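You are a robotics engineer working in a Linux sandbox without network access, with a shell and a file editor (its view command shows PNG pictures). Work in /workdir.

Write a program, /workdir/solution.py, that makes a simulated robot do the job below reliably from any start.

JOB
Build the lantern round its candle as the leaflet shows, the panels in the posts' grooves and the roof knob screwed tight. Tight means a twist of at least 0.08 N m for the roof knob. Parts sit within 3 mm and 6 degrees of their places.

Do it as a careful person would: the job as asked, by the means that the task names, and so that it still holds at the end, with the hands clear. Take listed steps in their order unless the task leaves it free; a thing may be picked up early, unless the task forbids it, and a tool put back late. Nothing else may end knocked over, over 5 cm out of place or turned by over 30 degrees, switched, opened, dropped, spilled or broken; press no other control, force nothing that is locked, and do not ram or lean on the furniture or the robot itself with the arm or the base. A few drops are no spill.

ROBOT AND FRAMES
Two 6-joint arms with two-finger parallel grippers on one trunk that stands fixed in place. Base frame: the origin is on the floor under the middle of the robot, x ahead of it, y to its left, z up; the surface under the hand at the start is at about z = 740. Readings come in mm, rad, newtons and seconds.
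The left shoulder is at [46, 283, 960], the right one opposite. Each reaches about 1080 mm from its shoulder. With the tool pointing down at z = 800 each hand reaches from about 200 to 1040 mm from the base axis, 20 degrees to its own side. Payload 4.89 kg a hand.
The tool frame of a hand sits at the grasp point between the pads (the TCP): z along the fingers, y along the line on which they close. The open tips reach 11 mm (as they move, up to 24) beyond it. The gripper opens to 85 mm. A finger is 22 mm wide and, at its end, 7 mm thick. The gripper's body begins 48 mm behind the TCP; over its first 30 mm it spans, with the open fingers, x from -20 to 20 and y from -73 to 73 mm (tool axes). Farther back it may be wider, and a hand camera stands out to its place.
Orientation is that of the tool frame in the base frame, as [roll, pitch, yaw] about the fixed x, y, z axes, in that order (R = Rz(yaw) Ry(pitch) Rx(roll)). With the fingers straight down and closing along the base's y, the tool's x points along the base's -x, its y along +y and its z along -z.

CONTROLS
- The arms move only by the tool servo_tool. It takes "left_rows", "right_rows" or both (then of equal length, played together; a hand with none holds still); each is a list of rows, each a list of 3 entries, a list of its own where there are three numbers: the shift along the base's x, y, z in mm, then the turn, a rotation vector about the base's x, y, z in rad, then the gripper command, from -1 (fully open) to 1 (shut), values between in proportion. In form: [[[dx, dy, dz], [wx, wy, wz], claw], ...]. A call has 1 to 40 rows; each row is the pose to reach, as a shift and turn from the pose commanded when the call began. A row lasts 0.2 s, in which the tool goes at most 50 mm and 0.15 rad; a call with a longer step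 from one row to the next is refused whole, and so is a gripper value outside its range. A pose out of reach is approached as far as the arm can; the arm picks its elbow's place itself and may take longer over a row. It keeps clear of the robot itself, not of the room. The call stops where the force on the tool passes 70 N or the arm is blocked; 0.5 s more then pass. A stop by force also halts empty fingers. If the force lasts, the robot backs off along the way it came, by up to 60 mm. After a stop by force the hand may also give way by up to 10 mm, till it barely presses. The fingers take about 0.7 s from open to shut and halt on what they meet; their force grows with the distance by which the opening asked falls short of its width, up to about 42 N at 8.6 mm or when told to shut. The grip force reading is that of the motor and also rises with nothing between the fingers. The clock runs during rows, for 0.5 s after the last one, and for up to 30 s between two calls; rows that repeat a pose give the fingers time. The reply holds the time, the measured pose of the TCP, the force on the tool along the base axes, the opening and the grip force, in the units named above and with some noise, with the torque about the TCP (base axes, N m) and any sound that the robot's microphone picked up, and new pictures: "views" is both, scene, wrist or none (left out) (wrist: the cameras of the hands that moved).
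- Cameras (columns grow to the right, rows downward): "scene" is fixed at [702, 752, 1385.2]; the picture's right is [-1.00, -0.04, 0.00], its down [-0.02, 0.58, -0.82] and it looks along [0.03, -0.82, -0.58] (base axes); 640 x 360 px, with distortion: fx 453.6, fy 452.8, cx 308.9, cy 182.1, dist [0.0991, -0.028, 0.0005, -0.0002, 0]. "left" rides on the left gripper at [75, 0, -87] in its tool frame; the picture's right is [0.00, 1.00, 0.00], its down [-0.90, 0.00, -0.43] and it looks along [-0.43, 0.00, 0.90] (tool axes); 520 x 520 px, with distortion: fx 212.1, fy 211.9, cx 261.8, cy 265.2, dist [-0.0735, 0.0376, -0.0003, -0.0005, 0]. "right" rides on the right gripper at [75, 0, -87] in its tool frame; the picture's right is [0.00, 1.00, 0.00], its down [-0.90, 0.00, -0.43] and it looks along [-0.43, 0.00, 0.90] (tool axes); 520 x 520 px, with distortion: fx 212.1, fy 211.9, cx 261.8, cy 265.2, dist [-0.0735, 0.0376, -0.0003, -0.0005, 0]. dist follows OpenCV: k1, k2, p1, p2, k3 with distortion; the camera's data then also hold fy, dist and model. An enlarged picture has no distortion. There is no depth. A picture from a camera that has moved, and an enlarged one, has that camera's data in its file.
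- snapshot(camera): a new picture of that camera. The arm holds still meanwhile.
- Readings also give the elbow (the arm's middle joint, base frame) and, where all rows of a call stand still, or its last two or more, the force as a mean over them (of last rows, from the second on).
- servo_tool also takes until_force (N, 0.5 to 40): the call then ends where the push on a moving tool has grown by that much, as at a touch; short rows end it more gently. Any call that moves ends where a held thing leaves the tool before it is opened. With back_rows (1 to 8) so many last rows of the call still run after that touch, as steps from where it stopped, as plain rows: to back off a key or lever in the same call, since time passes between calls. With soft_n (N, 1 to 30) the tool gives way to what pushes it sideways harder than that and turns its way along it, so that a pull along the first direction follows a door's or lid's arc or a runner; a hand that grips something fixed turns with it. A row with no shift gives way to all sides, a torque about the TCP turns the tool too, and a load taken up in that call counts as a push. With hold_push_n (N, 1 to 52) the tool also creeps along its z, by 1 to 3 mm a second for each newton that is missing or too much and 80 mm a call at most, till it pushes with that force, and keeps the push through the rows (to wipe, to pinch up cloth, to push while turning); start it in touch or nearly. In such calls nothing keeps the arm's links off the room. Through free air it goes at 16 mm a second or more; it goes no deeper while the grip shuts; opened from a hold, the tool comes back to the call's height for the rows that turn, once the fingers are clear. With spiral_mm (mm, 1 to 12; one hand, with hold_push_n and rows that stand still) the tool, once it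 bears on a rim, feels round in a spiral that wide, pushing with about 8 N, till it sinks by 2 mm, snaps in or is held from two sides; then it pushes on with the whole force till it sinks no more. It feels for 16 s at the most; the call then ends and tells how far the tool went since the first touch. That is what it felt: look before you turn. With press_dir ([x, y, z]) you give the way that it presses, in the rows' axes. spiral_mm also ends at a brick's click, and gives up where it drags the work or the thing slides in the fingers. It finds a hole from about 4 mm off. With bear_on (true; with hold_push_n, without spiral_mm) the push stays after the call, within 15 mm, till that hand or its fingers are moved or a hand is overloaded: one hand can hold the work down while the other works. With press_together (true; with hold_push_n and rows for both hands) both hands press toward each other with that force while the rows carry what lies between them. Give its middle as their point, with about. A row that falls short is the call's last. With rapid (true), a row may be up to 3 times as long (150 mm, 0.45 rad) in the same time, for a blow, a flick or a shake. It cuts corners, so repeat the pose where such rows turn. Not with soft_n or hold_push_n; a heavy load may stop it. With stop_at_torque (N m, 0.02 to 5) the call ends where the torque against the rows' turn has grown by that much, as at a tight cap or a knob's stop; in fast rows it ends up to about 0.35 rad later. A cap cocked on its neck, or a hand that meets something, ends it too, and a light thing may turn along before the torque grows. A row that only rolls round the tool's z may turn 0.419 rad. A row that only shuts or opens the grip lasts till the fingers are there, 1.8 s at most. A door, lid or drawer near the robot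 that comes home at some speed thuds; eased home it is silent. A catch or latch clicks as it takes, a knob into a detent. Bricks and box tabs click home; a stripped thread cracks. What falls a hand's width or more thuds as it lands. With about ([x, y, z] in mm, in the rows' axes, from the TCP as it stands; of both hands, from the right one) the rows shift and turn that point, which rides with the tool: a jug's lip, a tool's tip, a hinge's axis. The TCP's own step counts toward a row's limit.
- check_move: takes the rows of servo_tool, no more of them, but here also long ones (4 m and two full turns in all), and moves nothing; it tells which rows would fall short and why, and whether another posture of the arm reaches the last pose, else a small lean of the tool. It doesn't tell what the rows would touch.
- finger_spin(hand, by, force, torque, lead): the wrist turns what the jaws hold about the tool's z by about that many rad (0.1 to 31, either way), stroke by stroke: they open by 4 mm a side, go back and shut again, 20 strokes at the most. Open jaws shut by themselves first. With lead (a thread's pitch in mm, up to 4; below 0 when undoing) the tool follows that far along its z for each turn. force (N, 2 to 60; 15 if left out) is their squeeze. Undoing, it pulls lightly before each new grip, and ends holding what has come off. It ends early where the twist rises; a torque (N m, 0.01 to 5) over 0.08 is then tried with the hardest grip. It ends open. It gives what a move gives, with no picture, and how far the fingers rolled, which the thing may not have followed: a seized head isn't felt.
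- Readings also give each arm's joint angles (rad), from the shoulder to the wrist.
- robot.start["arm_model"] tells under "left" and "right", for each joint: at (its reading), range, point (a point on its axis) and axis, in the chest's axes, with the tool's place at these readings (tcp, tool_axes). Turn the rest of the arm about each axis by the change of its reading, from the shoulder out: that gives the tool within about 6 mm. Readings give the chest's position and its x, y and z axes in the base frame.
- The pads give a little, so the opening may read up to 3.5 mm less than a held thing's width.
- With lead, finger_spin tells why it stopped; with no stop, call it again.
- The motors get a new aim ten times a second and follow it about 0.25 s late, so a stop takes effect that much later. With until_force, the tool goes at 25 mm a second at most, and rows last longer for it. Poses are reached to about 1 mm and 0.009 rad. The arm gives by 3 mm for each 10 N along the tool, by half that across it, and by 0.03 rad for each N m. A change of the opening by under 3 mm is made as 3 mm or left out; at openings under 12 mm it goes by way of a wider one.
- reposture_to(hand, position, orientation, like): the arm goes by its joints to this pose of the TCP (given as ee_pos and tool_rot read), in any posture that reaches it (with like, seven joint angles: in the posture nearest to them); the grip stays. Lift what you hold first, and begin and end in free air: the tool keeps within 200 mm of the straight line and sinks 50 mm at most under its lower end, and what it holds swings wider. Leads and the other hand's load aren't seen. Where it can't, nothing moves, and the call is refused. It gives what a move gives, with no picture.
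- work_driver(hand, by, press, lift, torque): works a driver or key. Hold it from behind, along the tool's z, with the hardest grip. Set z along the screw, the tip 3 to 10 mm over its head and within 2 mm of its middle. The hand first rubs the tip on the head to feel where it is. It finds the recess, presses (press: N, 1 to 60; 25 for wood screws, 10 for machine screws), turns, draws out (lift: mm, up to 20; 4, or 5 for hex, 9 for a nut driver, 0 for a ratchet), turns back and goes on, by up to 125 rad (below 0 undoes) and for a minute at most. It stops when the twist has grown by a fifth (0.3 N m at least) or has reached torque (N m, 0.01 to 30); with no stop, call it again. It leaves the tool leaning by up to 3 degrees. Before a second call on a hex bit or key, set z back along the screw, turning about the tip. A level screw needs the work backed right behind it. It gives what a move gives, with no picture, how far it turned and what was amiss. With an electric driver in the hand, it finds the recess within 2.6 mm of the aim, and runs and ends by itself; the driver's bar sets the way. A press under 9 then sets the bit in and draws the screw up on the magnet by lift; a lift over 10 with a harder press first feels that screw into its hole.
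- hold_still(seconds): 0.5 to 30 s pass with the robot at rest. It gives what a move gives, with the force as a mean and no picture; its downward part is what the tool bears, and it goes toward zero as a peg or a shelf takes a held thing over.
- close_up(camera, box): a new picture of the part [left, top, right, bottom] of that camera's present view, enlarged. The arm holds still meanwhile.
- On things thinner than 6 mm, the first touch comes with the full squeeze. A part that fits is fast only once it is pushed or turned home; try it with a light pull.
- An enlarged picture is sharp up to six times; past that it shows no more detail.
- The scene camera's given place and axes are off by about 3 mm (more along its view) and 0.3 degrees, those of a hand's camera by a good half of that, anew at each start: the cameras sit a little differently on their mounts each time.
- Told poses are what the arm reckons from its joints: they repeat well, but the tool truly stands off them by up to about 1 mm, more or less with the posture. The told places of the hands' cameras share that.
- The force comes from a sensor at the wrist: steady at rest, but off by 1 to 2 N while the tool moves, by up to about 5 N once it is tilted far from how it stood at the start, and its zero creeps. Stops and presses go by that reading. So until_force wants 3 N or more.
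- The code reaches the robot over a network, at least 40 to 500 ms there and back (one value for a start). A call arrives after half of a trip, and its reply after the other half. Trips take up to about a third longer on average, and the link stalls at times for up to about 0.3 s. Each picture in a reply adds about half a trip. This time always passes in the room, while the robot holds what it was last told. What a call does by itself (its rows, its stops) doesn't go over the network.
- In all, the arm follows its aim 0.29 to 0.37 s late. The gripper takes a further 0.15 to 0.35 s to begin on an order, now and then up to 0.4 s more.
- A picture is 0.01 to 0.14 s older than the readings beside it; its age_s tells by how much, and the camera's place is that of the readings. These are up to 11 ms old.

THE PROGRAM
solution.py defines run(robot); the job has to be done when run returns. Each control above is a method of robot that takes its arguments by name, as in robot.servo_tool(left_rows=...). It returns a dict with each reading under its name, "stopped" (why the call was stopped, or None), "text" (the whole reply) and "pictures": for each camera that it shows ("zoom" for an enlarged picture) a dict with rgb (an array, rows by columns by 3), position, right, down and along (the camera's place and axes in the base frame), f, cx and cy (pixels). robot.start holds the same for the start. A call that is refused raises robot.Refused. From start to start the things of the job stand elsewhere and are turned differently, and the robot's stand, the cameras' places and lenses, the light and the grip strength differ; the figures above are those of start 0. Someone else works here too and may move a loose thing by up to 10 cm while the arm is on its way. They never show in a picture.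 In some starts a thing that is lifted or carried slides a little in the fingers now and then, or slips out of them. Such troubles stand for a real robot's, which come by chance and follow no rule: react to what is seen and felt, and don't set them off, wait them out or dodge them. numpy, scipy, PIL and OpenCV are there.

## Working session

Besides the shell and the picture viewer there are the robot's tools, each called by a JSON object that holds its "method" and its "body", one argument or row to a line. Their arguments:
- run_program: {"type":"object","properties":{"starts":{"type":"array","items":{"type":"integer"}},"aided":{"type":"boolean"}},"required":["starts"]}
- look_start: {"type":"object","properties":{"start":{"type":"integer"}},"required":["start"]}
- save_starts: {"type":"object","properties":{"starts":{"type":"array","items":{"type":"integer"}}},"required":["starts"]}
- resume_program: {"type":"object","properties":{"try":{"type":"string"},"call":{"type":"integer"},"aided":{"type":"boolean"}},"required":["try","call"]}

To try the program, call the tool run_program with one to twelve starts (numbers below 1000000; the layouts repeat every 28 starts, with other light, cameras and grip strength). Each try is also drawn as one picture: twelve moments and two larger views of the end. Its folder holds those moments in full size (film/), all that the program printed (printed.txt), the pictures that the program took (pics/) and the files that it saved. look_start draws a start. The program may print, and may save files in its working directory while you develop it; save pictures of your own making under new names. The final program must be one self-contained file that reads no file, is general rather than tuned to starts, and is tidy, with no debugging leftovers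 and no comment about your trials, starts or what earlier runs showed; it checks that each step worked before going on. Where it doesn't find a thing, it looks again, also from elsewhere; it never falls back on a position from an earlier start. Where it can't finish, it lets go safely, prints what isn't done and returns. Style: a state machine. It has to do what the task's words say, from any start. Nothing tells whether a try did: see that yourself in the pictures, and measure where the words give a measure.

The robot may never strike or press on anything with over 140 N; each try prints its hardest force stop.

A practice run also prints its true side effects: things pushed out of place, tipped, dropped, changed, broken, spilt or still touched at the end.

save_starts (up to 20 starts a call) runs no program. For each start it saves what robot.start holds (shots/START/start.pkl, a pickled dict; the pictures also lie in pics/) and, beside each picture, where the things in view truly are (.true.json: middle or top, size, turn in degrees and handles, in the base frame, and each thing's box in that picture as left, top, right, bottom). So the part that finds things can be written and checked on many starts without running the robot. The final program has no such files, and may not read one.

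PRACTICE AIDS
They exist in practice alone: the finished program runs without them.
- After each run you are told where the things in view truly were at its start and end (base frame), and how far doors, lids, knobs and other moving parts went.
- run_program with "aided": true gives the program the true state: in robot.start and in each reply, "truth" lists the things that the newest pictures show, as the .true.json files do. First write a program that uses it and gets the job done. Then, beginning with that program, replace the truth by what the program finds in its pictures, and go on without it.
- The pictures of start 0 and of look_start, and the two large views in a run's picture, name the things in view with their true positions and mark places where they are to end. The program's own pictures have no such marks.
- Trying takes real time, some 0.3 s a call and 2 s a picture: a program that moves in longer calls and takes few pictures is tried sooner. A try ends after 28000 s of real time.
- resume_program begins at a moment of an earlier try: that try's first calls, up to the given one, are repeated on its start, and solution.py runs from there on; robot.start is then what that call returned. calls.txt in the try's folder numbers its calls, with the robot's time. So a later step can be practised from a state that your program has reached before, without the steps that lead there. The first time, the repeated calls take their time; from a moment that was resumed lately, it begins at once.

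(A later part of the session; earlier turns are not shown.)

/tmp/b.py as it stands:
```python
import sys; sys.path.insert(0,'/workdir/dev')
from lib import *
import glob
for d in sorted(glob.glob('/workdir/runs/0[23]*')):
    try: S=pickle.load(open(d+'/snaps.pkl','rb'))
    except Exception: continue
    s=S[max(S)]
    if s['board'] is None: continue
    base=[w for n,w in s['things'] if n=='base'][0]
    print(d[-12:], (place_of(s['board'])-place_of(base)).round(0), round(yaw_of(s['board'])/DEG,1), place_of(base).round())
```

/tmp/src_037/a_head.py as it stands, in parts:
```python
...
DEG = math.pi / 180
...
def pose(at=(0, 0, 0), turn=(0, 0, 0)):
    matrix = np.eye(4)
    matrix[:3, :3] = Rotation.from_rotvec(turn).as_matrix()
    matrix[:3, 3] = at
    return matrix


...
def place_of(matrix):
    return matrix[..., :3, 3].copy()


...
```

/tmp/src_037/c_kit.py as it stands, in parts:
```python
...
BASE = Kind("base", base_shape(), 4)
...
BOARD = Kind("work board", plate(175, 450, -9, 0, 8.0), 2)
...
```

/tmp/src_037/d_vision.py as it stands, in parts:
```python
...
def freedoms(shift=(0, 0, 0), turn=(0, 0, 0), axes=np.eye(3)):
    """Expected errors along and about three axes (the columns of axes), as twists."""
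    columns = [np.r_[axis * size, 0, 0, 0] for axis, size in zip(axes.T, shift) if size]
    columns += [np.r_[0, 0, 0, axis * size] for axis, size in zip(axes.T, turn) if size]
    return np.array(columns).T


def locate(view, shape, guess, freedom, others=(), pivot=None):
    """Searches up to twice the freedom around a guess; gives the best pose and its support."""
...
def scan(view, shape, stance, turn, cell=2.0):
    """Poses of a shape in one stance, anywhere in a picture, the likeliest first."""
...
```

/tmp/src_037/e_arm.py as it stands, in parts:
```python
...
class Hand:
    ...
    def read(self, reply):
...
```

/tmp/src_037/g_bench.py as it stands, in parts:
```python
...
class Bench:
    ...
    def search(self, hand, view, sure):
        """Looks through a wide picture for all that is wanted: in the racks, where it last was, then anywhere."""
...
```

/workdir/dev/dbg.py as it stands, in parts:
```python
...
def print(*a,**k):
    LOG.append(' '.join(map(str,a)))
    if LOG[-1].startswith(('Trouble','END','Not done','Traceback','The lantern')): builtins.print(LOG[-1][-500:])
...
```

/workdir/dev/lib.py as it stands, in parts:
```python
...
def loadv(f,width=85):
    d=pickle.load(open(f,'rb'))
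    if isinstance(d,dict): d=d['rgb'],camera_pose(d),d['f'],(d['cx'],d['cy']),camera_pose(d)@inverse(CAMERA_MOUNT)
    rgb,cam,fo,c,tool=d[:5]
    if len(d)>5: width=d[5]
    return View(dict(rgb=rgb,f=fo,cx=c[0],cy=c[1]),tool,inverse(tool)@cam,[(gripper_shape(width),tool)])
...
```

View /workdir/pics/m1.png

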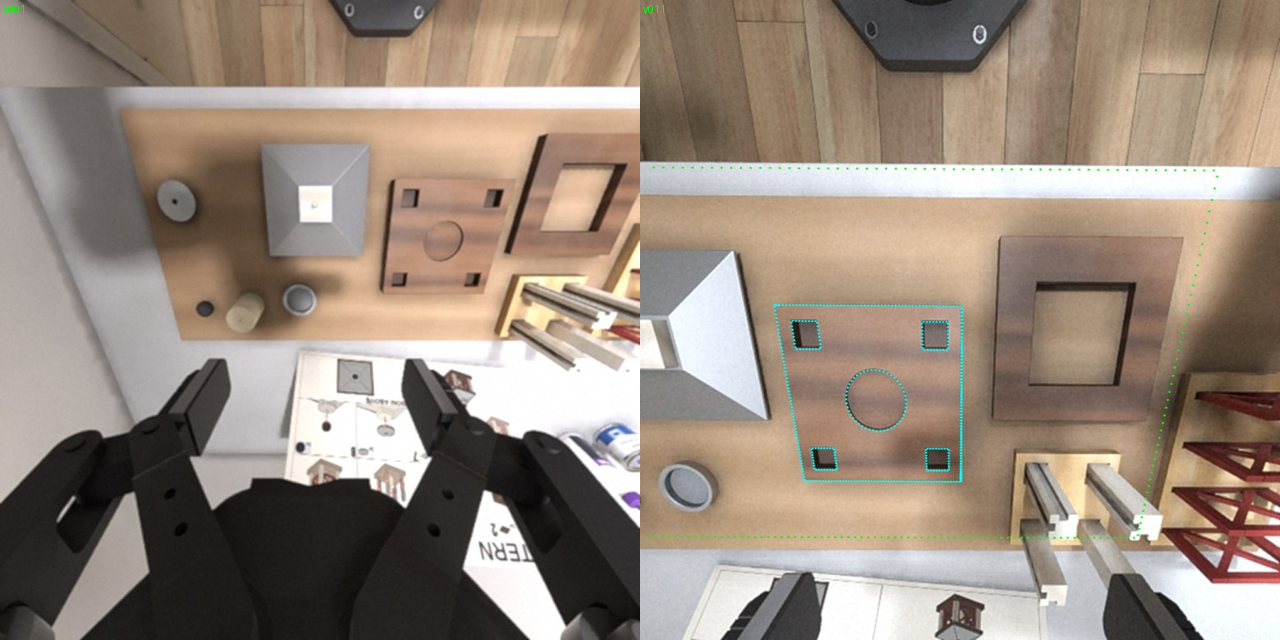

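```bash
cd /workdir; sed -i 's/    s=S\[max(S)\]/    if not S: continue\n    s=S[max(S)]/' /tmp/b.py; python3 /tmp/b.py; grep -h work_board runs/03[47]*/log.txt | cut -c1-130 | head -70
```

```text
/022_start56 [ 9. -2.  0.] 0.0 [775. -65. 749.]
/022_start59 [11. -1.  0.] -0.1 [825. -15. 749.]
/022_start65 [11.  1.  0.] 0.1 [774. -66. 749.]
/022_start71 [ 9. -3.  0.] -0.1 [826. -15. 749.]
/022_start73 [ 8. -2.  0.] -0.1 [776.  35. 749.]
/022_start78 [10. -3.  0.] 0.2 [775. -14. 749.]
/022_start80 [11. -2.  0.] -0.0 [ 775. -165.  749.]
/022_start83 [7. 2. 0.] 0.3 [775. -65. 749.]
/023_start84 [10. -3.  0.] -0.1 [775. -65. 749.]
/023_start85 [10. -5.  0.] 0.1 [775. -65. 749.]
/023_start86 [-8.  1.  0.] -0.2 [775. -64. 749.]
/023_start87 [10.  1.  0.] -0.1 [825. -17. 749.]
/023_start88 [11. -3.  0.] -0.3 [775. -65. 749.]
/023_start89 [ 8. -1.  0.] 0.1 [777.  37. 749.]
/023_start90 [10.  1.  0.] -0.1 [775.  35. 749.]
/023_start91 [ 7. -1.  0.] 0.1 [ 774. -165.  749.]
/023_start92 [7. 1. 0.] 0.0 [775. -65. 749.]
/023_start93 [ 7. -2.  0.] -0.2 [776. -65. 749.]
/023_start94 [10.  1.  0.] 0.1 [775.  35. 749.]
/023_start95 [ 8. -5.  0.] -0.0 [776.  35. 749.]
024_start100 [12. -0.  0.] -0.1 [775. -65. 749.]
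024_start102 [9. 0. 0.] -0.0 [775. -64. 749.]
024_start103 [10. -3.  0.] 0.1 [775.  35. 749.]
024_start104 [13.  0. -0.] -0.0 [774. -64. 749.]
024_start105 [8. 6. 0.] 0.1 [ 775. -164.  749.]
024_start106 [ 8. -3.  0.] -0.1 [775. -15. 749.]
024_start107 [ 9. -1.  0.] -0.1 [775. -64. 749.]
/024_start96 [12. -2.  0.] 0.1 [774. -65. 749.]
/024_start97 [ 9. -1.  0.] -0.1 [775.  35. 749.]
/024_start98 [12.  1.  0.] -0.1 [775.  35. 749.]
/024_start99 [11. -3.  0.] -0.1 [825. -14. 749.]
025_start108 [10.  1.  0.] 0.1 [ 776. -165.  749.]
026_start109 [9. 4. 0.] 0.1 [ 774. -166.  749.]
026_start110 [7. 2. 0.] 0.1 [775. -64. 749.]
026_start111 [9. 2. 0.] -0.1 [774. -65. 749.]
026_start112 [8. 2. 0.] -0.1 [775. -65. 749.]
026_start113 [ 5. -0.  0.] 0.3 [775. -64. 749.]
026_start114 [ 8. -2.  0.] -0.0 [775. -64. 749.]
026_start115 [11. -1.  0.] 0.1 [825. -15. 749.]
026_start116 [10.  1.  0.] -0.1 [776. -65. 749.]
026_start117 [10. -0.  0.] -0.0 [777.  34. 749.]
026_start118 [10. -1.  0.] -0.1 [775.  36. 749.]
026_start119 [11.  3.  0.] 0.1 [ 775. -166.  749.]
026_start120 [ 9. -4.  0.] 0.1 [776. -65. 749.]
028_start119 [11.  3.  0.] 0.1 [ 775. -166.  749.]
029_start109 [8. 3. 0.] 0.1 [ 775. -164.  749.]
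030_start111 [9. 1. 0.] -0.1 [774. -65. 749.]
s/031_start0 [11. -0.  0.] -0.0 [775. -66. 749.]
s/032_start0 [11. -1.  0.] -0.0 [775. -65. 749.]
s/033_start0 [11.  0.  0.] -0.0 [776. -66. 749.]
034_start121 [10. -2.  0.] -0.3 [775. -64. 749.]
034_start122 [ 7. -1.  0.] 0.1 [777.  35. 749.]
034_start123 [10. -1.  0.] 0.0 [775.  36. 749.]
034_start124 [ 5. -3. -0.] 0.2 [774. -65. 749.]
034_start125 [ 7. -2.  0.] -0.1 [775.  35. 749.]
034_start126 [10. -3. -0.] -0.1 [775.  34. 749.]
034_start127 [ 9. -1.  0.] -0.2 [826. -15. 749.]
034_start128 [ 8. -1.  0.] 0.2 [775. -65. 749.]
034_start129 [ 9. -4.  0.] 0.0 [775.  34. 749.]
034_start130 [ 9. -1.  0.] -0.3 [775. -64. 749.]
034_start131 [10. -1.  0.] -0.2 [775.  35. 749.]
034_start132 [9. 1. 0.] -0.1 [775. -64. 749.]
035_start124 [ 6. -2. -0.] 0.2 [774. -66. 749.]
036_start124 [ 6. -2. -0.] 0.2 [774. -66. 749.]
037_start133 [8. 2. 0.] 0.2 [ 775. -165.  749.]
037_start134 [  -9. -154.    0.] -0.1 [774. -14. 749.]
037_start135 [9. 0. 0.] 0.0 [776. -64. 749.]
037_start136 [10. -0.  0.] 0.0 [ 775. -164.  749.]
037_start137 [9. 0. 0.] -0.0 [ 775. -165.  749.]
037_start138 [ 8. -1.  0.] -0.1 [776. -65. 749.]
037_start139 [ 8. -0.  0.] -0.0 [776. -63. 749.]
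037_start140 [-7.  6. -0.] 0.2 [775. -65. 749.]
037_start141 [12. -2.  0.] -0.1 [775. -63. 749.]
037_start142 [8. 0. 0.] 0.2 [776. -63. 749.]
037_start143 [8. 0. 0.] 0.2 [827. -15. 749.]
037_start144 [-10.   4.   0.] 0.1 [775. -64. 749.]
    v001 work_board 0.89 n3 d[ 0.04 -0.96  0.  ] r[ 0.   0.  -0.1] at [784.64 -66.56 749.  ] y-0.3 t[0. 0.]
    v001 work_board 0.58 n3 d[-0.51  0.78  0.  ] r[ 0.   0.  -0.1] at [ 784.09 -190.82  749.  ] y-0.3 t[0. 0.]
    v001 work_board 0.64 n3 d[-0.69  0.07  0.  ] r[ 0.   0.  -0.1] at [ 783.91 -227.53  749.  ] y-0.3 t[0. 0.]
    v001 work_board 0.75 n3 d[-0.03 -1.16  0.  ] r[ 0.   0.  -0.1] at [784.57 -82.76 749.  ] y-0.3 t[0. 0.]
    v001 work_board 0.93 n3 d[0.84 0.9  0.  ] r[ 0.   0.  -0.1] at [783.44  34.5  749.  ] y0.1 t[0. 0.]
    v001 work_board 0.73 n3 d[-1.   1.1  0. ] r[ 0.   0.  -0.1] at [ 783.6 -121.3  749. ] y0.1 t[0. 0.]
    v001 work_board 0.56 n3 d[-0.83 -0.3   0.  ] r[ 0.   0.  -0.1] at [ 783.77 -254.7   749.  ] y0.1 t[0. 0.]
    v001 work_board 0.73 n3 d[ 0.81 -2.43  0.  ] r[ 0.   0.  -0.2] at [783.41  83.17 749.  ] y0.0 t[0. 0.]
    v001 work_board 0.91 n3 d[ 0.43 -0.9   0.  ] r[ 0.   0.  -0.2] at [784.73  34.7  749.  ] y0.0 t[0. 0.]
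    v001 work_board 0.70 n3 d[0.51 0.73 0.  ] r[ 0.   0.  -0.2] at [ 784.81 -119.67  749.  ] y0.0 t[0. 0.]
    v001 work_board 0.56 n3 d[0.61 7.56 0.  ] r[0.  0.  0.2] at [ 784.91 -250.84  749.  ] y0.0 t[0. 0.]
    v001 work_board 0.67 n3 d[0.45 0.99 0.  ] r[ 0.   0.  -0.2] at [784.75  14.59 749.  ] y0.0 t[0. 0.]
    v001 work_board 0.90 n3 d[-0.97 -0.16  0.  ] r[0. 0. 0.] at [779.43 -68.16 749.  ] y0.2 t[0. 0.]
    v001 work_board 0.80 n3 d[-0.33  0.85  0.  ] r[0. 0. 0.] at [ 780.07 -223.15  749.  ] y0.2 t[0. 0.]
    v001 work_board 0.65 n3 d[-0.5  -0.32  0.  ] r[0. 0. 0.] at [ 779.9  -186.32  749.  ] y0.2 t[0. 0.]
    v001 work_board 0.69 n3 d[-0.4  -0.72  0.  ] r[0. 0. 0.] at [ 780.   -208.72  749.  ] y0.2 t[0. 0.]
    v001 work_board 0.91 n3 d[-0.59 -0.9   0.  ] r[0.  0.  0.1] at [782.01  33.6  749.  ] y-0.1 t[0. 0.]
    v001 work_board 0.73 n3 d[-0.65 -0.86  0.  ] r[0.  0.  0.1] at [759.95  33.64 749.  ] y-0.1 t[0. 0.]
    v001 work_board 0.45 n3 d[ 0.97 -0.33  0.  ] r[0.  0.  0.1] at [ 759.57 -255.83  749.  ] y-0.1 t[0. 0.]
    v001 work_board 0.64 n3 d[-0.86  1.04  0.  ] r[0.  0.  0.1] at [ 759.74 -122.46  749.  ] y-0.1 t[0. 0.]
    v001 work_board 0.89 n3 d[-0.9   0.41  0.  ] r[0.  0.  0.1] at [785.8   30.71 749.  ] y-0.1 t[0. 0.]
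    v001 work_board 0.75 n3 d[ 0.72 -0.05  0.  ] r[0.  0.  0.1] at [ 785.42 -125.75  749.  ] y-0.1 t[0. 0.]
    v001 work_board 0.57 n3 d[0.49 7.28 0.  ] r[0.  0.  0.1] at [ 785.19 -252.42  749.  ] y-0.1 t[0. 0.]
    v001 work_board 0.56 n3 d[0.59 0.19 0.  ] r[0.  0.  0.1] at [ 785.29 -181.51  749.  ] y-0.1 t[0. 0.]
    v001 work_board 0.92 n3 d[0.41 0.75 0.  ] r[ 0.  0. -0.] at [834.81 -15.15 749.  ] y-0.2 t[0. 0.]
    v001 work_board 0.75 n3 d[-0.27  0.02  0.  ] r[ 0.  0. -0.] at [ 834.13 -169.88  749.  ] y-0.2 t[0. 0.]
    v001 work_board 0.70 n3 d[-0.12  0.04  0.  ] r[ 0.  0. -0.] at [ 834.28 -135.86  749.  ] y-0.2 t[0. 0.]
    v001 work_board 0.71 n3 d[-0.75  0.21  0.  ] r[ 0.  0. -0.] at [ 811.65 -169.69  749.  ] y-0.2 t[0. 0.]
    v001 work_board 0.94 n3 d[0.74 0.5  0.  ] r[0. 0. 0.] at [783.74 -65.6  749.  ] y0.2 t[0. 0.]
    v001 work_board 0.74 n3 d[-0.98  0.37  0.  ] r[0.  0.  0.1] at [762.02 -65.73 749.  ] y0.3 t[0. 0.]
    v001 work_board 0.50 n3 d[-0.37 -1.01  0.  ] r[0.  0.  0.1] at [ 762.63 -191.11  749.  ] y0.3 t[0. 0.]
    v001 work_board 0.69 n3 d[-0.56  0.07  0.  ] r[0. 0. 0.] at [ 784.44 -228.03  749.  ] y0.2 t[0. 0.]
    v001 work_board 0.93 n3 d[-0.51 -0.85  0.  ] r[ 0.   0.  -0.2] at [783.99  30.75 749.  ] y0.0 t[0. 0.]
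    v001 work_board 0.50 n3 d[-0.34  0.02  0.  ] r[ 0.   0.  -0.1] at [ 762.16 -254.38  749.  ] y0.1 t[0. 0.]
    v001 work_board 0.68 n3 d[-0.41  0.95  0.  ] r[ 0.   0.  -0.2] at [ 784.09 -125.45  749.  ] y0.0 t[0. 0.]
    v001 work_board 0.77 n3 d[ 1.13 -0.82  0.  ] r[ 0.   0.  -0.1] at [761.63  30.78 749.  ] y0.1 t[0. 0.]
    v001 work_board 0.90 n3 d[ 0.97 -1.18  0.  ] r[ 0.   0.  -0.1] at [783.67 -65.38 749.  ] y-0.3 t[0. 0.]
    v001 work_board 0.60 n3 d[ 0.37 -0.47  0.  ] r[ 0.   0.  -0.1] at [ 783.07 -190.67  749.  ] y-0.3 t[0. 0.]
    v001 work_board 0.65 n3 d[ 0.16 -1.68  0.  ] r[ 0.   0.  -0.1] at [ 782.86 -227.88  749.  ] y-0.3 t[0. 0.]
    v001 work_board 0.67 n3 d[ 0.23 -9.21  0.  ] r[ 0.   0.  -0.1] at [ 782.93 -219.41  749.  ] y-0.3 t[0. 0.]
    v001 work_board 0.92 n3 d[-0.39 -0.66  0.  ] r[0. 0. 0.] at [784.61  33.74 749.  ] y-0.2 t[0. 0.]
    v001 work_board 0.72 n3 d[-0.84  1.15  0.  ] r[0. 0. 0.] at [ 784.16 -122.45  749.  ] y-0.2 t[0. 0.]
    v001 work_board 0.77 n3 d[-0.33  0.26  0.  ] r[0. 0. 0.] at [784.67  58.66 749.  ] y-0.2 t[0. 0.]
    v001 work_board 0.66 n3 d[-0.66 -1.04  0.  ] r[0.  0.  0.1] at [784.34 -48.64 749.  ] y-0.1 t[0. 0.]
    v001 work_board 0.94 n3 d[-0.28 -0.87  0.  ] r[0.  0.  0.1] at [784.32 -63.17 749.  ] y-0.1 t[0. 0.]
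    v001 work_board 0.77 n3 d[ 1.6  -0.48  0.  ] r[0.  0.  0.1] at [ 784.2  -214.78  749.  ] y-0.1 t[0. 0.]
    v001 work_board 0.63 n3 d[-0.39 -1.36  0.  ] r[0.  0.  0.1] at [ 784.21 -193.66  749.  ] y-0.1 t[0. 0.]
    v001 work_board 0.75 n3 d[1.57 0.68 0.  ] r[0.  0.  0.1] at [ 784.17 -229.62  749.  ] y-0.1 t[0. 0.]
    v001 work_board 0.86 n3 d[-0.14 -0.66  0.  ] r[0. 0. 0.] at [ 782.86 -162.46  749.  ] y0.2 t[0. 0.]
    v001 work_board 0.70 n3 d[0.37 0.72 0.  ] r[0. 0. 0.] at [ 783.37 -291.08  749.  ] y0.2 t[0. 0.]
    v001 work_board 0.81 n3 d[0.51 0.09 0.  ] r[0. 0. 0.] at [ 783.51 -327.71  749.  ] y0.2 t[0. 0.]
    v001 work_board 0.77 n3 d[-0.86  0.94  0.  ] r[0. 0. 0.] at [782.14  15.14 749.  ] y0.2 t[0. 0.]
    v001 work_board 0.73 n3 d[-0.04 -0.64  0.  ] r[0.  0.  0.1] at [ 764.76 -167.94  749.  ] y-0.1 t[0. 0.]
    v001 work_board 0.51 n3 d[-0.11  0.68  0.  ] r[0.  0.  0.2] at [ 764.69 -234.62  749.  ] y-0.1 t[0. 0.]
    v001 work_board 0.71 n3 d[0.09 0.31 0.  ] r[0.  0.  0.1] at [764.89 -14.99 749.  ] y-0.1 t[0. 0.]
    v001 work_board 0.50 n3 d[-0.02 -0.48  0.  ] r[0.  0.  0.1] at [ 764.78 -147.78  749.  ] y-0.1 t[0. 0.]
    v001 work_board 0.88 n3 d[ 0.21 -0.3   0.  ] r[ 0.   0.  -0.2] at [785.11 -64.1  749.  ] y0.0 t[0. 0.]
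    v001 work_board 0.61 n3 d[0.22 0.95 0.  ] r[0.  0.  0.2] at [ 785.12 -184.85  749.  ] y0.0 t[0. 0.]
    v001 work_board 0.68 n3 d[0.24 5.01 0.  ] r[0.  0.  0.2] at [ 785.14 -216.79  749.  ] y0.0 t[0. 0.]
    v001 work_board 0.75 n3 d[ 0.23 -0.24  0.  ] r[ 0.   0.  -0.1] at [763.13 -64.04 749.  ] y0.1 t[0. 0.]
    v001 work_board 0.70 n3 d[ 1.74 -0.28  0.  ] r[0.  0.  0.2] at [ 784.94 -299.88  749.  ] y-0.0 t[0. 0.]
    v001 work_board 0.85 n3 d[ 1.7  -0.75  0.  ] r[0.  0.  0.2] at [ 784.9  -164.35  749.  ] y0.0 t[0. 0.]
    v001 work_board 0.78 n3 d[1.74 0.37 0.  ] r[0.  0.  0.2] at [ 784.94 -315.23  749.  ] y0.0 t[0. 0.]
    v001 work_board 0.75 n3 d[1.74 0.07 0.  ] r[0.  0.  0.2] at [ 784.94 -335.53  749.  ] y0.0 t[0. 0.]
    v001 work_board 0.93 n3 d[-0.29  0.41  0.  ] r[0.  0.  0.2] at [ 784.31 -164.89  749.  ] y-0.0 t[0. 0.]
    v001 work_board 0.76 n3 d[0.35 0.42 0.  ] r[ 0.   0.  -0.2] at [ 762.95 -164.88  749.  ] y0.0 t[0. 0.]
    v001 work_board 0.69 n3 d[-0.29  0.18  0.  ] r[0.  0.  0.2] at [ 784.31 -297.12  749.  ] y-0.0 t[0. 0.]
    v001 work_board 0.77 n3 d[-0.27 -0.76  0.  ] r[0.  0.  0.2] at [784.33  13.94 749.  ] y-0.0 t[0. 0.]
    v001 work_board 0.90 n3 d[-0.59  0.47  0.  ] r[0.  0.  0.1] at [783.51 -65.73 749.  ] y-0.1 t[0. 0.]
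    v001 work_board 0.68 n3 d[-0.01  0.39  0.  ] r[0.  0.  0.2] at [762.09 -65.81 749.  ] y-0.0 t[0. 0.]
```

```bash
cd /workdir; cat src/d_vision.py; sed -n 1,60p dev/lib.py
```

```text
# ---------------------------------------------------------------------------------------------
# Seeing: shapes are fitted to the edges in the hand cameras' pictures.
# ---------------------------------------------------------------------------------------------

def camera_pose(picture):
    told = np.eye(4)
    told[:3, :3] = Rotation.from_matrix(np.c_[picture["right"], picture["down"], picture["along"]]).as_matrix()
    told[:3, 3] = picture["position"]
    return told


def lookup(image, pixels):
    """The image's values at these pixels (any shape ending in 2)."""
    flat = pixels.reshape(-1, 2).astype(np.float32)
    padded = np.resize(flat, (-(-len(flat) // 512), 512, 2))
    values = cv2.remap(image, padded, None, cv2.INTER_LINEAR, borderMode=cv2.BORDER_REPLICATE)
    return values.reshape(padded.shape[0] * 512, -1)[:len(flat)].reshape(pixels.shape[:-1] + (-1,))


def edge_field(image, blur):
    """Each pixel's edge as strength * (cos, sin) of twice its normal's angle; soft shadows count little."""
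    def tensor(sigma):
        smooth = cv2.GaussianBlur(image, (0, 0), sigma)
        dx, dy = (cv2.Sobel(smooth, cv2.CV_32F, *order) / 8 for order in ((1, 0), (0, 1)))
        return (dx * dx).sum(axis=2), (dy * dy).sum(axis=2), (dx * dy).sum(axis=2)

    xx, yy, xy = tensor(0.9)
    wide = tensor(2.7)
    sharp = np.maximum(np.sqrt(xx + yy) - np.sqrt(wide[0] + wide[1]) - 0.3, 0)
    field = np.dstack([xx - yy, 2 * xy]) * (sharp / (sharp + 2.0) / (xx + yy + 1e-6))[..., None]
    return cv2.GaussianBlur(field, (0, 0), blur) * max(1.0, math.hypot(blur, 1.2) / 1.2) if blur > 0.3 else field


class View:
    """An enlarged (hence undistorted) picture, its camera and the things that may stand in the way."""

    def __init__(self, picture, tool, mount, blockers):
        self.rgb = np.asarray(picture["rgb"], np.float32)
        self.image = cv2.GaussianBlur(16 * np.sqrt(self.rgb + 8), (0, 0), 0.7)
        self.f, self.centre = picture["f"], vec(picture["cx"], picture["cy"])
        self.tool, self.camera, self.blockers = tool, tool @ mount, blockers

    def project(self, points):
        local = carry(inverse(self.camera), points)
        depth = np.maximum(local[..., 2], 1.0)
        return self.centre + self.f * local[..., :2] / depth[..., None], depth

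    def inside(self, pixels, border=3):
        return ((pixels > border) & (pixels < vec(*self.rgb.shape[1::-1]) - 1 - border)).all(axis=-1)

    def sees(self, points, others=()):
        seen = self.inside(self.project(points)[0])
        seen[seen] = in_sight(place_of(self.camera), points[seen], self.blockers + list(others))
        return seen

    def trace(self, shape, where, others=()):
        """The visible edge points of a shape: their places, pixels, picture normals and mm per pixel."""
        eye = carry(inverse(where), place_of(self.camera))
        points, tangents = shape.outline(eye)
        free = ~shape.hides(eye, points)
        points, tangents = carry(where, points[free]), tangents[free] @ where[:3, :3].T
        pixels, depth = self.project(points)
        along = self.project(points + tangents)[0] - pixels
        keep = self.sees(points, others) & (length(along) * depth / self.f > 0.12)
        return points[keep], pixels[keep], unit(along[keep, ::-1] * (-1, 1)), depth[keep] / self.f

    def leverage(self, points, normals, grain, pivot):
        """How far (in mm) edge points seem to move along their normals with each part of a twist about a pivot."""
        pixels = self.project(points)[0]
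        slopes = np.stack([((self.project(points + 0.1 * axis)[0] - pixels) * normals).sum(axis=1) * 10 * grain
                           for axis in (X, Y, Z)], axis=1)
        return np.c_[slopes, np.cross(points - pivot, slopes)]

    def peaks(self, pixels, normals, reach, count=4):
        """The strongest edges along each normal: their offsets in pixels and strengths from 0 to 1."""
        steps = np.arange(-reach - 2, reach + 3)
        across = normals[:, ::-1] * (-1, 1)
        grid = pixels[:, None] + steps[:, None] * normals[:, None]
        profile = sum(lookup(self.image, grid + k * across[:, None]) for k in (-2, -0.7, 0.7, 2)) / 4
        slope = length(profile[:, 2:] - profile[:, :-2]) / 2
        left, middle, right = slope[:, :-2], slope[:, 1:-1], slope[:, 2:]
        offsets = steps[2:-2] + 0.5 * (left - right) / np.minimum(left - 2 * middle + right, -1e-6)
        nearby = cv2.dilate(slope.astype(np.float32), np.ones((1, 7), np.uint8))[:, 1:-1]
        strength = np.where((middle > left) & (middle >= right) & (middle > 0.4 * nearby), middle, 0)
        best = np.argsort(-strength, axis=1)[:, :count]
        strength = np.maximum(np.take_along_axis(strength, best, axis=1) - 1.0, 0)
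        return np.clip(np.take_along_axis(offsets, best, axis=1), -reach, reach), strength / (strength + 2.5)


def nudged(where, twist, pivot):
    return shifted(turned(where, twist[3:], pivot), twist[:3])


def match(view, shape, where, others, reach, pivot):
    """Edge candidates for a shape: how each point moves with a twist about the pivot, offsets, strengths."""
    points, pixels, normals, grain = view.trace(shape, where, others)
    if not len(points):
        return np.zeros((0, 6)), np.zeros((0, 4)), np.zeros((0, 4)), grain
    offsets, strengths = view.peaks(pixels, normals, int(np.clip(reach / np.median(grain), 4, 60)))
    return view.leverage(points, normals, grain, pivot), offsets * grain[:, None], strengths, grain


def importance(rows):
    """Weights for edge points, given how they move with a twist: one counts more if it tells what no other does."""
    rows = rows * (1, 1, 1, 0.02, 0.02, 0.02)
    say = (rows * np.linalg.solve(rows.T @ rows + 0.3 * np.eye(6), rows.T).T).sum(axis=1)
    return 0.4 / max(len(rows), 1) + 0.6 * say / max(say.sum(), 1e-9)


def support(view, shape, where, others=()):
    """The share of a shape's visible edges that the picture bears out."""
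    rows, offsets, strengths, grain = match(view, shape, where, others, 1.0, carry(where, shape.middle))
    near = np.abs(offsets) < np.maximum(1.3 * grain, 0.35)[:, None]
    return importance(rows) @ np.minimum((strengths * near).max(axis=1, initial=0) * 3, 1)


def bore_shows(view, where):
    """Above zero if the picture is dark where a knob at this pose turns its bore to the camera, below if it is not."""
    if unit(place_of(where - view.camera)) @ where[:3, 2] < 0.25:
        return 0.0
    bore, face = (lookup(view.image, view.project(carry(where, circle(radius, 0, 12)))[0]).mean(axis=1)
                  for radius in (1.3, 5.7))
    return 2 * (1 - bore.mean() / face.min()) - 0.15


def refine(view, shape, guess, freedom, others=(), reach=2.0, pivot=None, start=None):
    """Fits a pose to the edges near it. The freedom's columns are the twists expected of the guess."""
    pivot = carry(guess, shape.middle) if pivot is None else pivot
    amount = np.zeros(freedom.shape[1]) if start is None else start.copy()
    for window in (reach, reach / 2, reach / 4, 0.0):
        rows, offsets, strengths, grain = match(view, shape, nudged(guess, freedom @ amount, pivot), others,
                                                1.5 * window + 0.8, pivot + (freedom @ amount)[:3])
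        rows, step = rows @ freedom, np.zeros_like(amount)
        for width in window * vec(0.7, 0.6, 0.5, 0.4, 0.35):
            sigma = np.maximum(width, np.maximum(0.8 * grain, 0.15))
            weights = strengths * np.exp(-0.5 * ((offsets - (rows @ step)[:, None]) / sigma[:, None]) ** 2)
            weights *= (shape.spacing / 8 / np.maximum(0.5 * grain, 0.15) ** 2 / (weights.sum(axis=1) + 0.15))[:, None]
            normal = rows.T @ (weights.sum(axis=1)[:, None] * rows) + np.eye(len(amount))
            step = np.linalg.solve(normal, rows.T @ (weights * offsets).sum(axis=1) - amount)
        amount += step
    return nudged(guess, freedom @ amount, pivot)


def freedoms(shift=(0, 0, 0), turn=(0, 0, 0), axes=np.eye(3)):
    """Expected errors along and about three axes (the columns of axes), as twists."""
    columns = [np.r_[axis * size, 0, 0, 0] for axis, size in zip(axes.T, shift) if size]
    columns += [np.r_[0, 0, 0, axis * size] for axis, size in zip(axes.T, turn) if size]
    return np.array(columns).T


def locate(view, shape, guess, freedom, others=(), pivot=None):
    """Searches up to twice the freedom around a guess; gives the best pose and its support."""
    pivot = carry(guess, shape.middle) if pivot is None else pivot
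    points, _, normals, grain = view.trace(shape, guess, others)
    if len(points) <= 5:
        return guess, 0.0
    travel = vec(*[np.sqrt(((twist[:3] + np.cross(twist[3:], points - pivot)) ** 2).sum(axis=1).mean())
                   for twist in freedom.T])
    stride = 0.7
    while np.prod(2 * np.floor(2 * travel / stride) + 1) > 4000:
        stride *= 1.1
    amounts = vec(*itertools.product(*[np.arange(-(2 * t // stride), 2 * t // stride + 1) * stride / max(t, 1e-9)
                                       for t in travel]))
    twists = amounts @ freedom.T
    turns = Rotation.from_rotvec(twists[:, 3:]).as_matrix()
    weights = importance(view.leverage(points, normals, grain, pivot))
    pick = np.searchsorted(weights.cumsum(), np.linspace(0.002, 0.998, 150) * weights.sum())
    pixels = view.project((points[pick] - pivot) @ turns.transpose(0, 2, 1) + pivot + twists[:, None, :3])[0]
    field = lookup(edge_field(view.image, 0.4 * stride / np.median(grain)), pixels)
    nx, ny = normals[pick].T
    agreement = (field[..., 0] * (nx * nx - ny * ny) + field[..., 1] * 2 * nx * ny) * view.inside(pixels)
    scores = np.clip(agreement, -0.2, 0.8).mean(axis=1) - 0.004 * (amounts ** 2).sum(axis=1)
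    best = guess, -1.0
    for _ in range(3):
        top = np.argmax(scores)
        if scores[top] > -np.inf:
            found = refine(view, shape, guess, freedom, others, max(1.2, stride), pivot, amounts[top])
            best = max(best, (found, support(view, shape, found, others)), key=lambda result: result[1])
            scores[length((amounts - amounts[top]) * travel) < 1.8 * stride] = -np.inf
    return best


def fit(view, shape, guess, choices, others, pivot):
    """Tries searches from the narrowest on: each is a handicap, a drop from the guess and a freedom.

    A wider one has to be better by its handicap.
    """
    best, bar = (guess, 0.0), -1.0
    for handicap, drop, freedom in choices:
        if bar + handicap < 1:
            where, share = locate(view, shape, shifted(guess, -drop * Z), freedom, others, pivot - drop * Z)
            if share - handicap > bar:
                best, bar = (where, share), share - handicap
    return best


def scan(view, shape, stance, turn, cell=2.0):
    """Poses of a shape in one stance, anywhere in a picture, the likeliest first."""
    eyes = carry(inverse(stance), place_of(stance) + circle(100, 500, 4))
    points, tangents = shape.outline(eyes.mean(axis=0))
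    keep = np.all([~shape.hides(eye, points) for eye in eyes], axis=0) & (np.abs(tangents @ stance[2, :3]) < 0.1)
    points, tangents = points[keep] @ stance[:3, :3].T, tangents[keep] @ stance[:3, :3].T
    xs, ys = (place_of(view.camera)[k] + np.arange(-half, half, cell / 2) for k, half in ((0, 400), (1, 560)))
    floor = np.dstack([*np.meshgrid(xs, ys, indexing="ij"), np.full((len(xs), len(ys)), stance[2, 3])])
    levels, fields = points[:, 2].round(), {}
    for level in np.unique(levels):
        if (levels == level).mean() > 0.08:
            field = edge_field(lookup(view.image, view.project(floor + level * Z)[0]), 1.6)[::2, ::2]
            coarse = floor[::8, ::8] + level * Z
            seen = cv2.erode(view.sees(coarse.reshape(-1, 3)).reshape(coarse.shape[:2]).astype(np.float32), None)
            fields[level] = field * cv2.resize(seen, field.shape[1::-1])[..., None]
    radius = length(points[:, :2]).max()
    half = int(radius / cell) + 2
    best, yaws = np.zeros((len(xs) // 2, len(ys) // 2), np.float32), 0.0
    for yaw in np.linspace(-turn / 2, turn / 2, math.ceil(turn * radius / 3.5) + 1):
        cells = (carry(pose(turn=yaw * Z), points)[:, :2] / cell).round().astype(int) + half
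        phase = (tangents @ (1, 1j, 0) * np.exp(1j * yaw)) ** 2
        score, channels = 0.0, enumerate((phase.real, -phase.imag))
        for (level, field), (channel, weight) in itertools.product(fields.items(), channels):
            kernel = np.zeros((2 * half + 1,) * 2, np.float32)
            np.add.at(kernel, tuple(cells[levels == level].T), weight[levels == level] / len(points))
            score += cv2.filter2D(field[..., channel], -1, kernel, borderType=cv2.BORDER_CONSTANT)
        best, yaws = np.maximum(best, score), np.where(score > best, yaw, yaws)
    peaks = np.argwhere((best == cv2.dilate(best, np.ones((7, 7), np.uint8))) & (best > 0.35 * best.max()))
    return [pose(floor[2 * i, 2 * j], yaws[i, j] * Z) @ shifted(stance, -place_of(stance))
            for i, j in sorted(peaks, key=lambda peak: -best[tuple(peak)])]
import sys,pickle,glob,time,os,json
exec(''.join(open(f).read() for f in sorted(glob.glob('/workdir/src/[a-z]_*.py'))))
np.set_printoptions(precision=2,suppress=True,linewidth=190)
def loadv(f,width=85):
    d=pickle.load(open(f,'rb'))
    if isinstance(d,dict): d=d['rgb'],camera_pose(d),d['f'],(d['cx'],d['cy']),camera_pose(d)@inverse(CAMERA_MOUNT)
    rgb,cam,fo,c,tool=d[:5]
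    if len(d)>5: width=d[5]
    return View(dict(rgb=rgb,f=fo,cx=c[0],cy=c[1]),tool,inverse(tool)@cam,[(gripper_shape(width),tool)])
def drawv(view,items,name,k=1.5):
    im=cv2.resize(view.rgb.astype('u1'),None,fx=k,fy=k,interpolation=cv2.INTER_CUBIC)
    for j,(sh,w) in enumerate(items):
        for u,v in view.trace(sh,w,[i for i in items if i[1] is not w])[1]: cv2.circle(im,(int((k*u+k/2-.5)*16),int((k*v+k/2-.5)*16)),12,[(0,255,0),(0,255,255),(255,255,0),(255,0,255)][j%4],-1,cv2.LINE_AA,4)
    cv2.imwrite(name,im[...,::-1])
def line(v,W,a,b,thr=6,tag=''):
    from scipy.ndimage import gaussian_filter1d as g1
    from scipy.signal import find_peaks
    a=vec(*a);b=vec(*b);L=np.linalg.norm(b-a);P=a+np.arange(0,L,.05)[:,None]*(b-a)/L
    val=lookup(cv2.GaussianBlur(v.image,(0,0),.8),v.project(carry(W,P))[0])
    g=np.linalg.norm(g1(val,3,axis=0,order=1),axis=1)*20;k,_=find_peaks(g,prominence=thr);ax=np.argmax(abs(b-a))
    print(tag,'xyz'[ax],' '.join(f'{P[i,ax]:.2f}({g[i]:.0f})' for i in k))
def fmt(T): return f'{place_of(T)} yaw {yaw_of(T)/DEG:.2f} tilt {T[:2,2]/DEG}'
class FakeRobot:
    class Refused(Exception): pass
    def __init__(s,n): s.start=pickle.load(open(f'/workdir/shots/{n}/start.pkl','rb'))
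NAMES={'lantern base':BASE,'top frame':FRAME,'lantern roof':ROOF,'candle dish':DISH,'pillar candle':CANDLE,'cupola dome':DOME,'roof knob':KNOB,'corner post':POST,'crossed panel':PANEL,'lantern work board':BOARD}
def true_things(n):
    th={}
    for c in ['scene','left','right']:
        for t in json.load(open(f'/workdir/shots/{n}/pics/000_{c}.true.json'))['things']:
            if t['name'] in NAMES: th[(t['name'],tuple(t['centre']))]=t
    fr=[t for t in th.values() if t['name']=='top frame'][0]['centre']; b=vec(fr[0]+57,fr[1]-192,0)
    out=[Thing(BOARD,pose(b+(10,0,749))),Thing(BASE,pose(b+(0,0,749)))]
    out+=[Thing(POST,pose(b+(x,y,753),w*DEG*Z)) for x,y,w in[(77,162,180),(77,228,-90),(143,162,-90),(143,228,0)]]
    out+=[Thing(PANEL,pose(b+(x,365,753),QUARTER*Z)) for x in(-5,45,95,145)]
    for t in th.values():
        k=NAMES[t['name']]
        if k in(BOARD,BASE,POST,PANEL): continue
        w=pose((*t['centre'][:2],749),wrap(t['yaw']*DEG,QUARTER)*Z)
        if t['tilt']: w=pose(t['centre'],t['tilt']*DEG*Y)@pose(-8*Z)
        out.append(Thing(k,w))
    return out
```

```bash
cd /workdir; cat > dev/x22.py <<'E'
from lib import *
import re
from multiprocessing import Pool
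def one(d):
    try: L=open(d+'/log.txt').read()
    except Exception: return
    m=re.search(r'v002 base ([\d.]+) .* at \[\s*([-\d.]+)\s+([-\d.]+)\s+([-\d.]+)\s*\] y([-\d.]+)',L)
    if not m or not L.startswith('[0 ') or not os.path.exists(d+'/v001.pkl'): return
    base=pose([float(m[k]) for k in (2,3,4)],float(m[5])*DEG*Z); v=loadv(d+'/v001.pkl')
    guesses=[g for g in scan(v,BOARD.shape,pose(base[2,3]*Z),20*DEG) if (np.abs(place_of(g-base))<(100,300,10)).all()]
    fits=[locate(v,BOARD.shape,g,freedoms((3,3,1),(0,0,.01)),[(BASE.shape,base)]) for g in guesses[:8]]
    ok=lambda w:(np.abs(place_of(w-base)-(10,0,0))<(6,9,9)).all()
    good=[(i,round(s,2)) for i,(w,s) in enumerate(fits) if ok(w)]
    bad=max([(round(s,2),i,tuple(place_of(w-base).round()[:2])) for i,(w,s) in enumerate(fits) if not ok(w)])
    w,s=locate(v,BOARD.shape,base,freedoms((8,8,1),(0,0,.01)),[(BASE.shape,base)])
    return f'{d[-12:]} z{base[2,3]:.0f} good {good[:1]} bad {bad[0]} #{bad[1]} {bad[2][0]:.0f},{bad[2][1]:.0f} | anchored {s:.2f} {place_of(w-base).round()}'
with Pool(8) as p:
    for r in p.imap(one,sorted(glob.glob('/workdir/runs/0[23]*'))):
        if r: print(r.replace('np.float64',''))
E
nproc; time OMP_NUM_THREADS=1 python3 dev/x22.py
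```

```text
2
/022_start56 z747 good [(0, (0.93))] bad 0.81 #7 10,181 | anchored 0.93 [10. -1. -0.]
/022_start59 z746 good [(0, (0.95))] bad 0.78 #1 9,-158 | anchored 0.95 [ 9. -2.  0.]
/022_start65 z747 good [(0, (0.9))] bad 0.79 #2 10,-159 | anchored 0.90 [10. -2. -0.]
/022_start71 z751 good [(0, (0.92))] bad 0.8 #3 -13,-1 | anchored 0.92 [10. -1. -1.]
/022_start73 z751 good [(0, (0.93))] bad 0.75 #2 -12,-2 | anchored 0.93 [10. -1. -2.]
/022_start78 z750 good [(0, (0.96))] bad 0.79 #1 10,-158 | anchored 0.96 [10. -1. -0.]
/022_start80 z748 good [(0, (0.93))] bad 0.8 #5 10,109 | anchored 0.93 [10. -2. -1.]
/022_start83 z749 good [(0, (0.94))] bad 0.73 #6 10,-42 | anchored 0.94 [10. -0. -1.]
/023_start84 z746 good [(0, (0.91))] bad 0.78 #7 10,56 | anchored 0.91 [10. -3.  1.]
/023_start85 z748 good [(0, (0.93))] bad 0.8 #1 9,-162 | anchored 0.93 [ 9. -4.  0.]
/023_start86 z743 good [(0, (0.89))] bad 0.78 #4 11,181 | anchored 0.89 [10. -2.  1.]
/023_start87 z748 good [(0, (0.92))] bad 0.75 #7 -13,-1 | anchored 0.92 [ 9. -1. -0.]
/023_start88 z748 good [(0, (0.94))] bad 0.77 #3 8,-159 | anchored 0.94 [ 9. -2. -0.]
/023_start89 z747 good [(0, (0.92))] bad 0.78 #2 -13,-3 | anchored 0.92 [10. -1. -1.]
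/023_start90 z749 good [(0, (0.93))] bad 0.71 #1 9,-154 | anchored 0.93 [ 9. -0. -2.]
/023_start91 z752 good [(0, (0.88))] bad 0.82 #5 10,-166 | anchored 0.88 [10.  0. -1.]
/023_start92 z748 good [(0, (0.93))] bad 0.8 #4 9,181 | anchored 0.93 [ 9. -1. -1.]
/023_start93 z748 good [(0, (0.91))] bad 0.76 #5 10,-16 | anchored 0.91 [10. -1. -1.]
/023_start94 z748 good [(0, (0.92))] bad 0.77 #6 9,23 | anchored 0.92 [ 9. -2. -1.]
/023_start95 z749 good [(0, (0.93))] bad 0.77 #4 10,24 | anchored 0.93 [10. -3.  1.]
024_start100 z747 good [(0, (0.93))] bad 0.81 #6 10,181 | anchored 0.93 [10. -2. -0.]
024_start102 z751 good [(0, (0.9))] bad 0.73 #6 10,30 | anchored 0.90 [10. -1. -2.]
024_start103 z747 good [(0, (0.91))] bad 0.76 #3 10,23 | anchored 0.91 [10. -2.  1.]
024_start104 z747 good [(0, (0.94))] bad 0.78 #3 9,-159 | anchored 0.94 [10. -1. -0.]
024_start105 z747 good [(0, (0.92))] bad 0.79 #3 9,179 | anchored 0.92 [ 9.  1. -2.]
024_start106 z750 good [(0, (0.94))] bad 0.78 #3 9,-158 | anchored 0.94 [ 9. -2. -1.]
024_start107 z747 good [(0, (0.92))] bad 0.81 #7 10,181 | anchored 0.92 [ 9. -2. -1.]
/024_start96 z746 good [(0, (0.93))] bad 0.83 #4 9,181 | anchored 0.93 [10. -2.  0.]
/024_start97 z755 good [(0, (0.91))] bad 0.77 #1 -13,-2 | anchored 0.91 [10. -0. -2.]
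/024_start98 z749 good [(0, (0.89))] bad 0.75 #1 9,-157 | anchored 0.89 [10. -1. -2.]
/024_start99 z747 good [(0, (0.93))] bad 0.76 #3 10,182 | anchored 0.93 [ 9. -2.  1.]
025_start108 z749 good [(0, (0.94))] bad 0.82 #7 10,110 | anchored 0.94 [10. -0. -1.]
026_start109 z747 good [(0, (0.93))] bad 0.8 #1 -12,1 | anchored 0.93 [10.  0. -2.]
026_start110 z749 good [(0, (0.89))] bad 0.77 #4 9,-16 | anchored 0.89 [ 9.  0. -1.]
026_start111 z746 good [(0, (0.92))] bad 0.78 #3 9,-159 | anchored 0.92 [10. -1. -0.]
026_start112 z747 good [(0, (0.9))] bad 0.79 #2 9,-159 | anchored 0.90 [ 9. -1. -0.]
026_start113 z749 good [(0, (0.91))] bad 0.76 #2 10,-158 | anchored 0.91 [10. -1. -0.]
026_start114 z749 good [(0, (0.88))] bad 0.79 #4 10,181 | anchored 0.88 [ 9. -1. -1.]
026_start115 z748 good [(0, (0.94))] bad 0.82 #5 9,183 | anchored 0.94 [10. -2.  0.]
026_start116 z747 good [(0, (0.93))] bad 0.79 #2 10,-159 | anchored 0.93 [10. -2. -0.]
026_start117 z746 good [(0, (0.92))] bad 0.81 #6 10,19 | anchored 0.92 [10. -2.  0.]
026_start118 z751 good [(0, (0.94))] bad 0.74 #1 9,-156 | anchored 0.94 [10. -1. -1.]
026_start119 z749 good [(0, (0.9))] bad 0.81 #5 10,-165 | anchored 0.90 [10.  1. -1.]
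026_start120 z749 good [(0, (0.93))] bad 0.81 #2 10,181 | anchored 0.92 [10. -2.  1.]
s/031_start0 z746 good [(0, (0.9))] bad 0.82 #7 10,181 | anchored 0.90 [10. -1. -1.]
034_start121 z749 good [(0, (0.89))] bad 0.79 #2 9,-159 | anchored 0.89 [10. -2.  0.]
034_start122 z750 good [(0, (0.92))] bad 0.78 #5 10,22 | anchored 0.92 [10. -1. -1.]
034_start123 z747 good [(0, (0.92))] bad 0.73 #1 10,-157 | anchored 0.92 [10. -1. -1.]
034_start124 z753 good [(0, (0.92))] bad 0.8 #2 10,-159 | anchored 0.92 [10. -2. -0.]
034_start125 z751 good [(0, (0.92))] bad 0.74 #1 -13,-3 | anchored 0.92 [10. -1. -1.]
034_start126 z748 good [(0, (0.89))] bad 0.74 #1 9,-159 | anchored 0.89 [10. -2.  0.]
034_start127 z750 good [(0, (0.91))] bad 0.79 #1 9,-156 | anchored 0.92 [ 9. -1. -1.]
034_start128 z748 good [(0, (0.9))] bad 0.82 #6 9,181 | anchored 0.90 [10. -2. -0.]
034_start129 z753 good [(0, (0.93))] bad 0.7 #1 10,-155 | anchored 0.93 [10. -0. -1.]
034_start130 z749 good [(0, (0.89))] bad 0.78 #2 9,-160 | anchored 0.89 [10. -2. -0.]
034_start131 z750 good [(0, (0.92))] bad 0.77 #2 10,23 | anchored 0.92 [10. -2.  0.]
034_start132 z746 good [(0, (0.95))] bad 0.82 #6 10,181 | anchored 0.95 [ 9. -1. -1.]
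037_start133 z752 good [(0, (0.92))] bad 0.81 #6 10,-165 | anchored 0.91 [10.  2. -1.]
037_start134 z745 good [(0, (0.96))] bad 0.76 #4 9,-157 | anchored 0.96 [10. -1. -2.]
037_start135 z751 good [(0, (0.91))] bad 0.73 #5 10,-41 | anchored 0.91 [10.  1. -0.]
037_start136 z747 good [(0, (0.95))] bad 0.78 #6 10,112 | anchored 0.95 [10. -1. -1.]
037_start137 z749 good [(0, (0.94))] bad 0.79 #1 -12,-0 | anchored 0.94 [ 9. -0. -2.]
037_start138 z747 good [(0, (0.88))] bad 0.76 #2 9,-159 | anchored 0.88 [10. -2. -1.]
037_start139 z747 good [(0, (0.91))] bad 0.79 #4 10,181 | anchored 0.91 [ 9. -1. -1.]
037_start140 z743 good [(0, (0.9))] bad 0.79 #5 10,181 | anchored 0.90 [10. -1. -1.]
037_start141 z748 good [(0, (0.93))] bad 0.78 #3 9,-159 | anchored 0.93 [10. -1. -0.]
037_start142 z748 good [(0, (0.89))] bad 0.8 #5 9,181 | anchored 0.89 [10. -1. -1.]
037_start143 z748 good [(0, (0.93))] bad 0.79 #5 -14,-2 | anchored 0.93 [ 9. -1. -1.]
037_start144 z745 good [(0, (0.93))] bad 0.77 #5 10,-20 | anchored 0.93 [10. -1. -1.]
real	2m53.514s
user	5m30.512s
sys	0m8.549s
```

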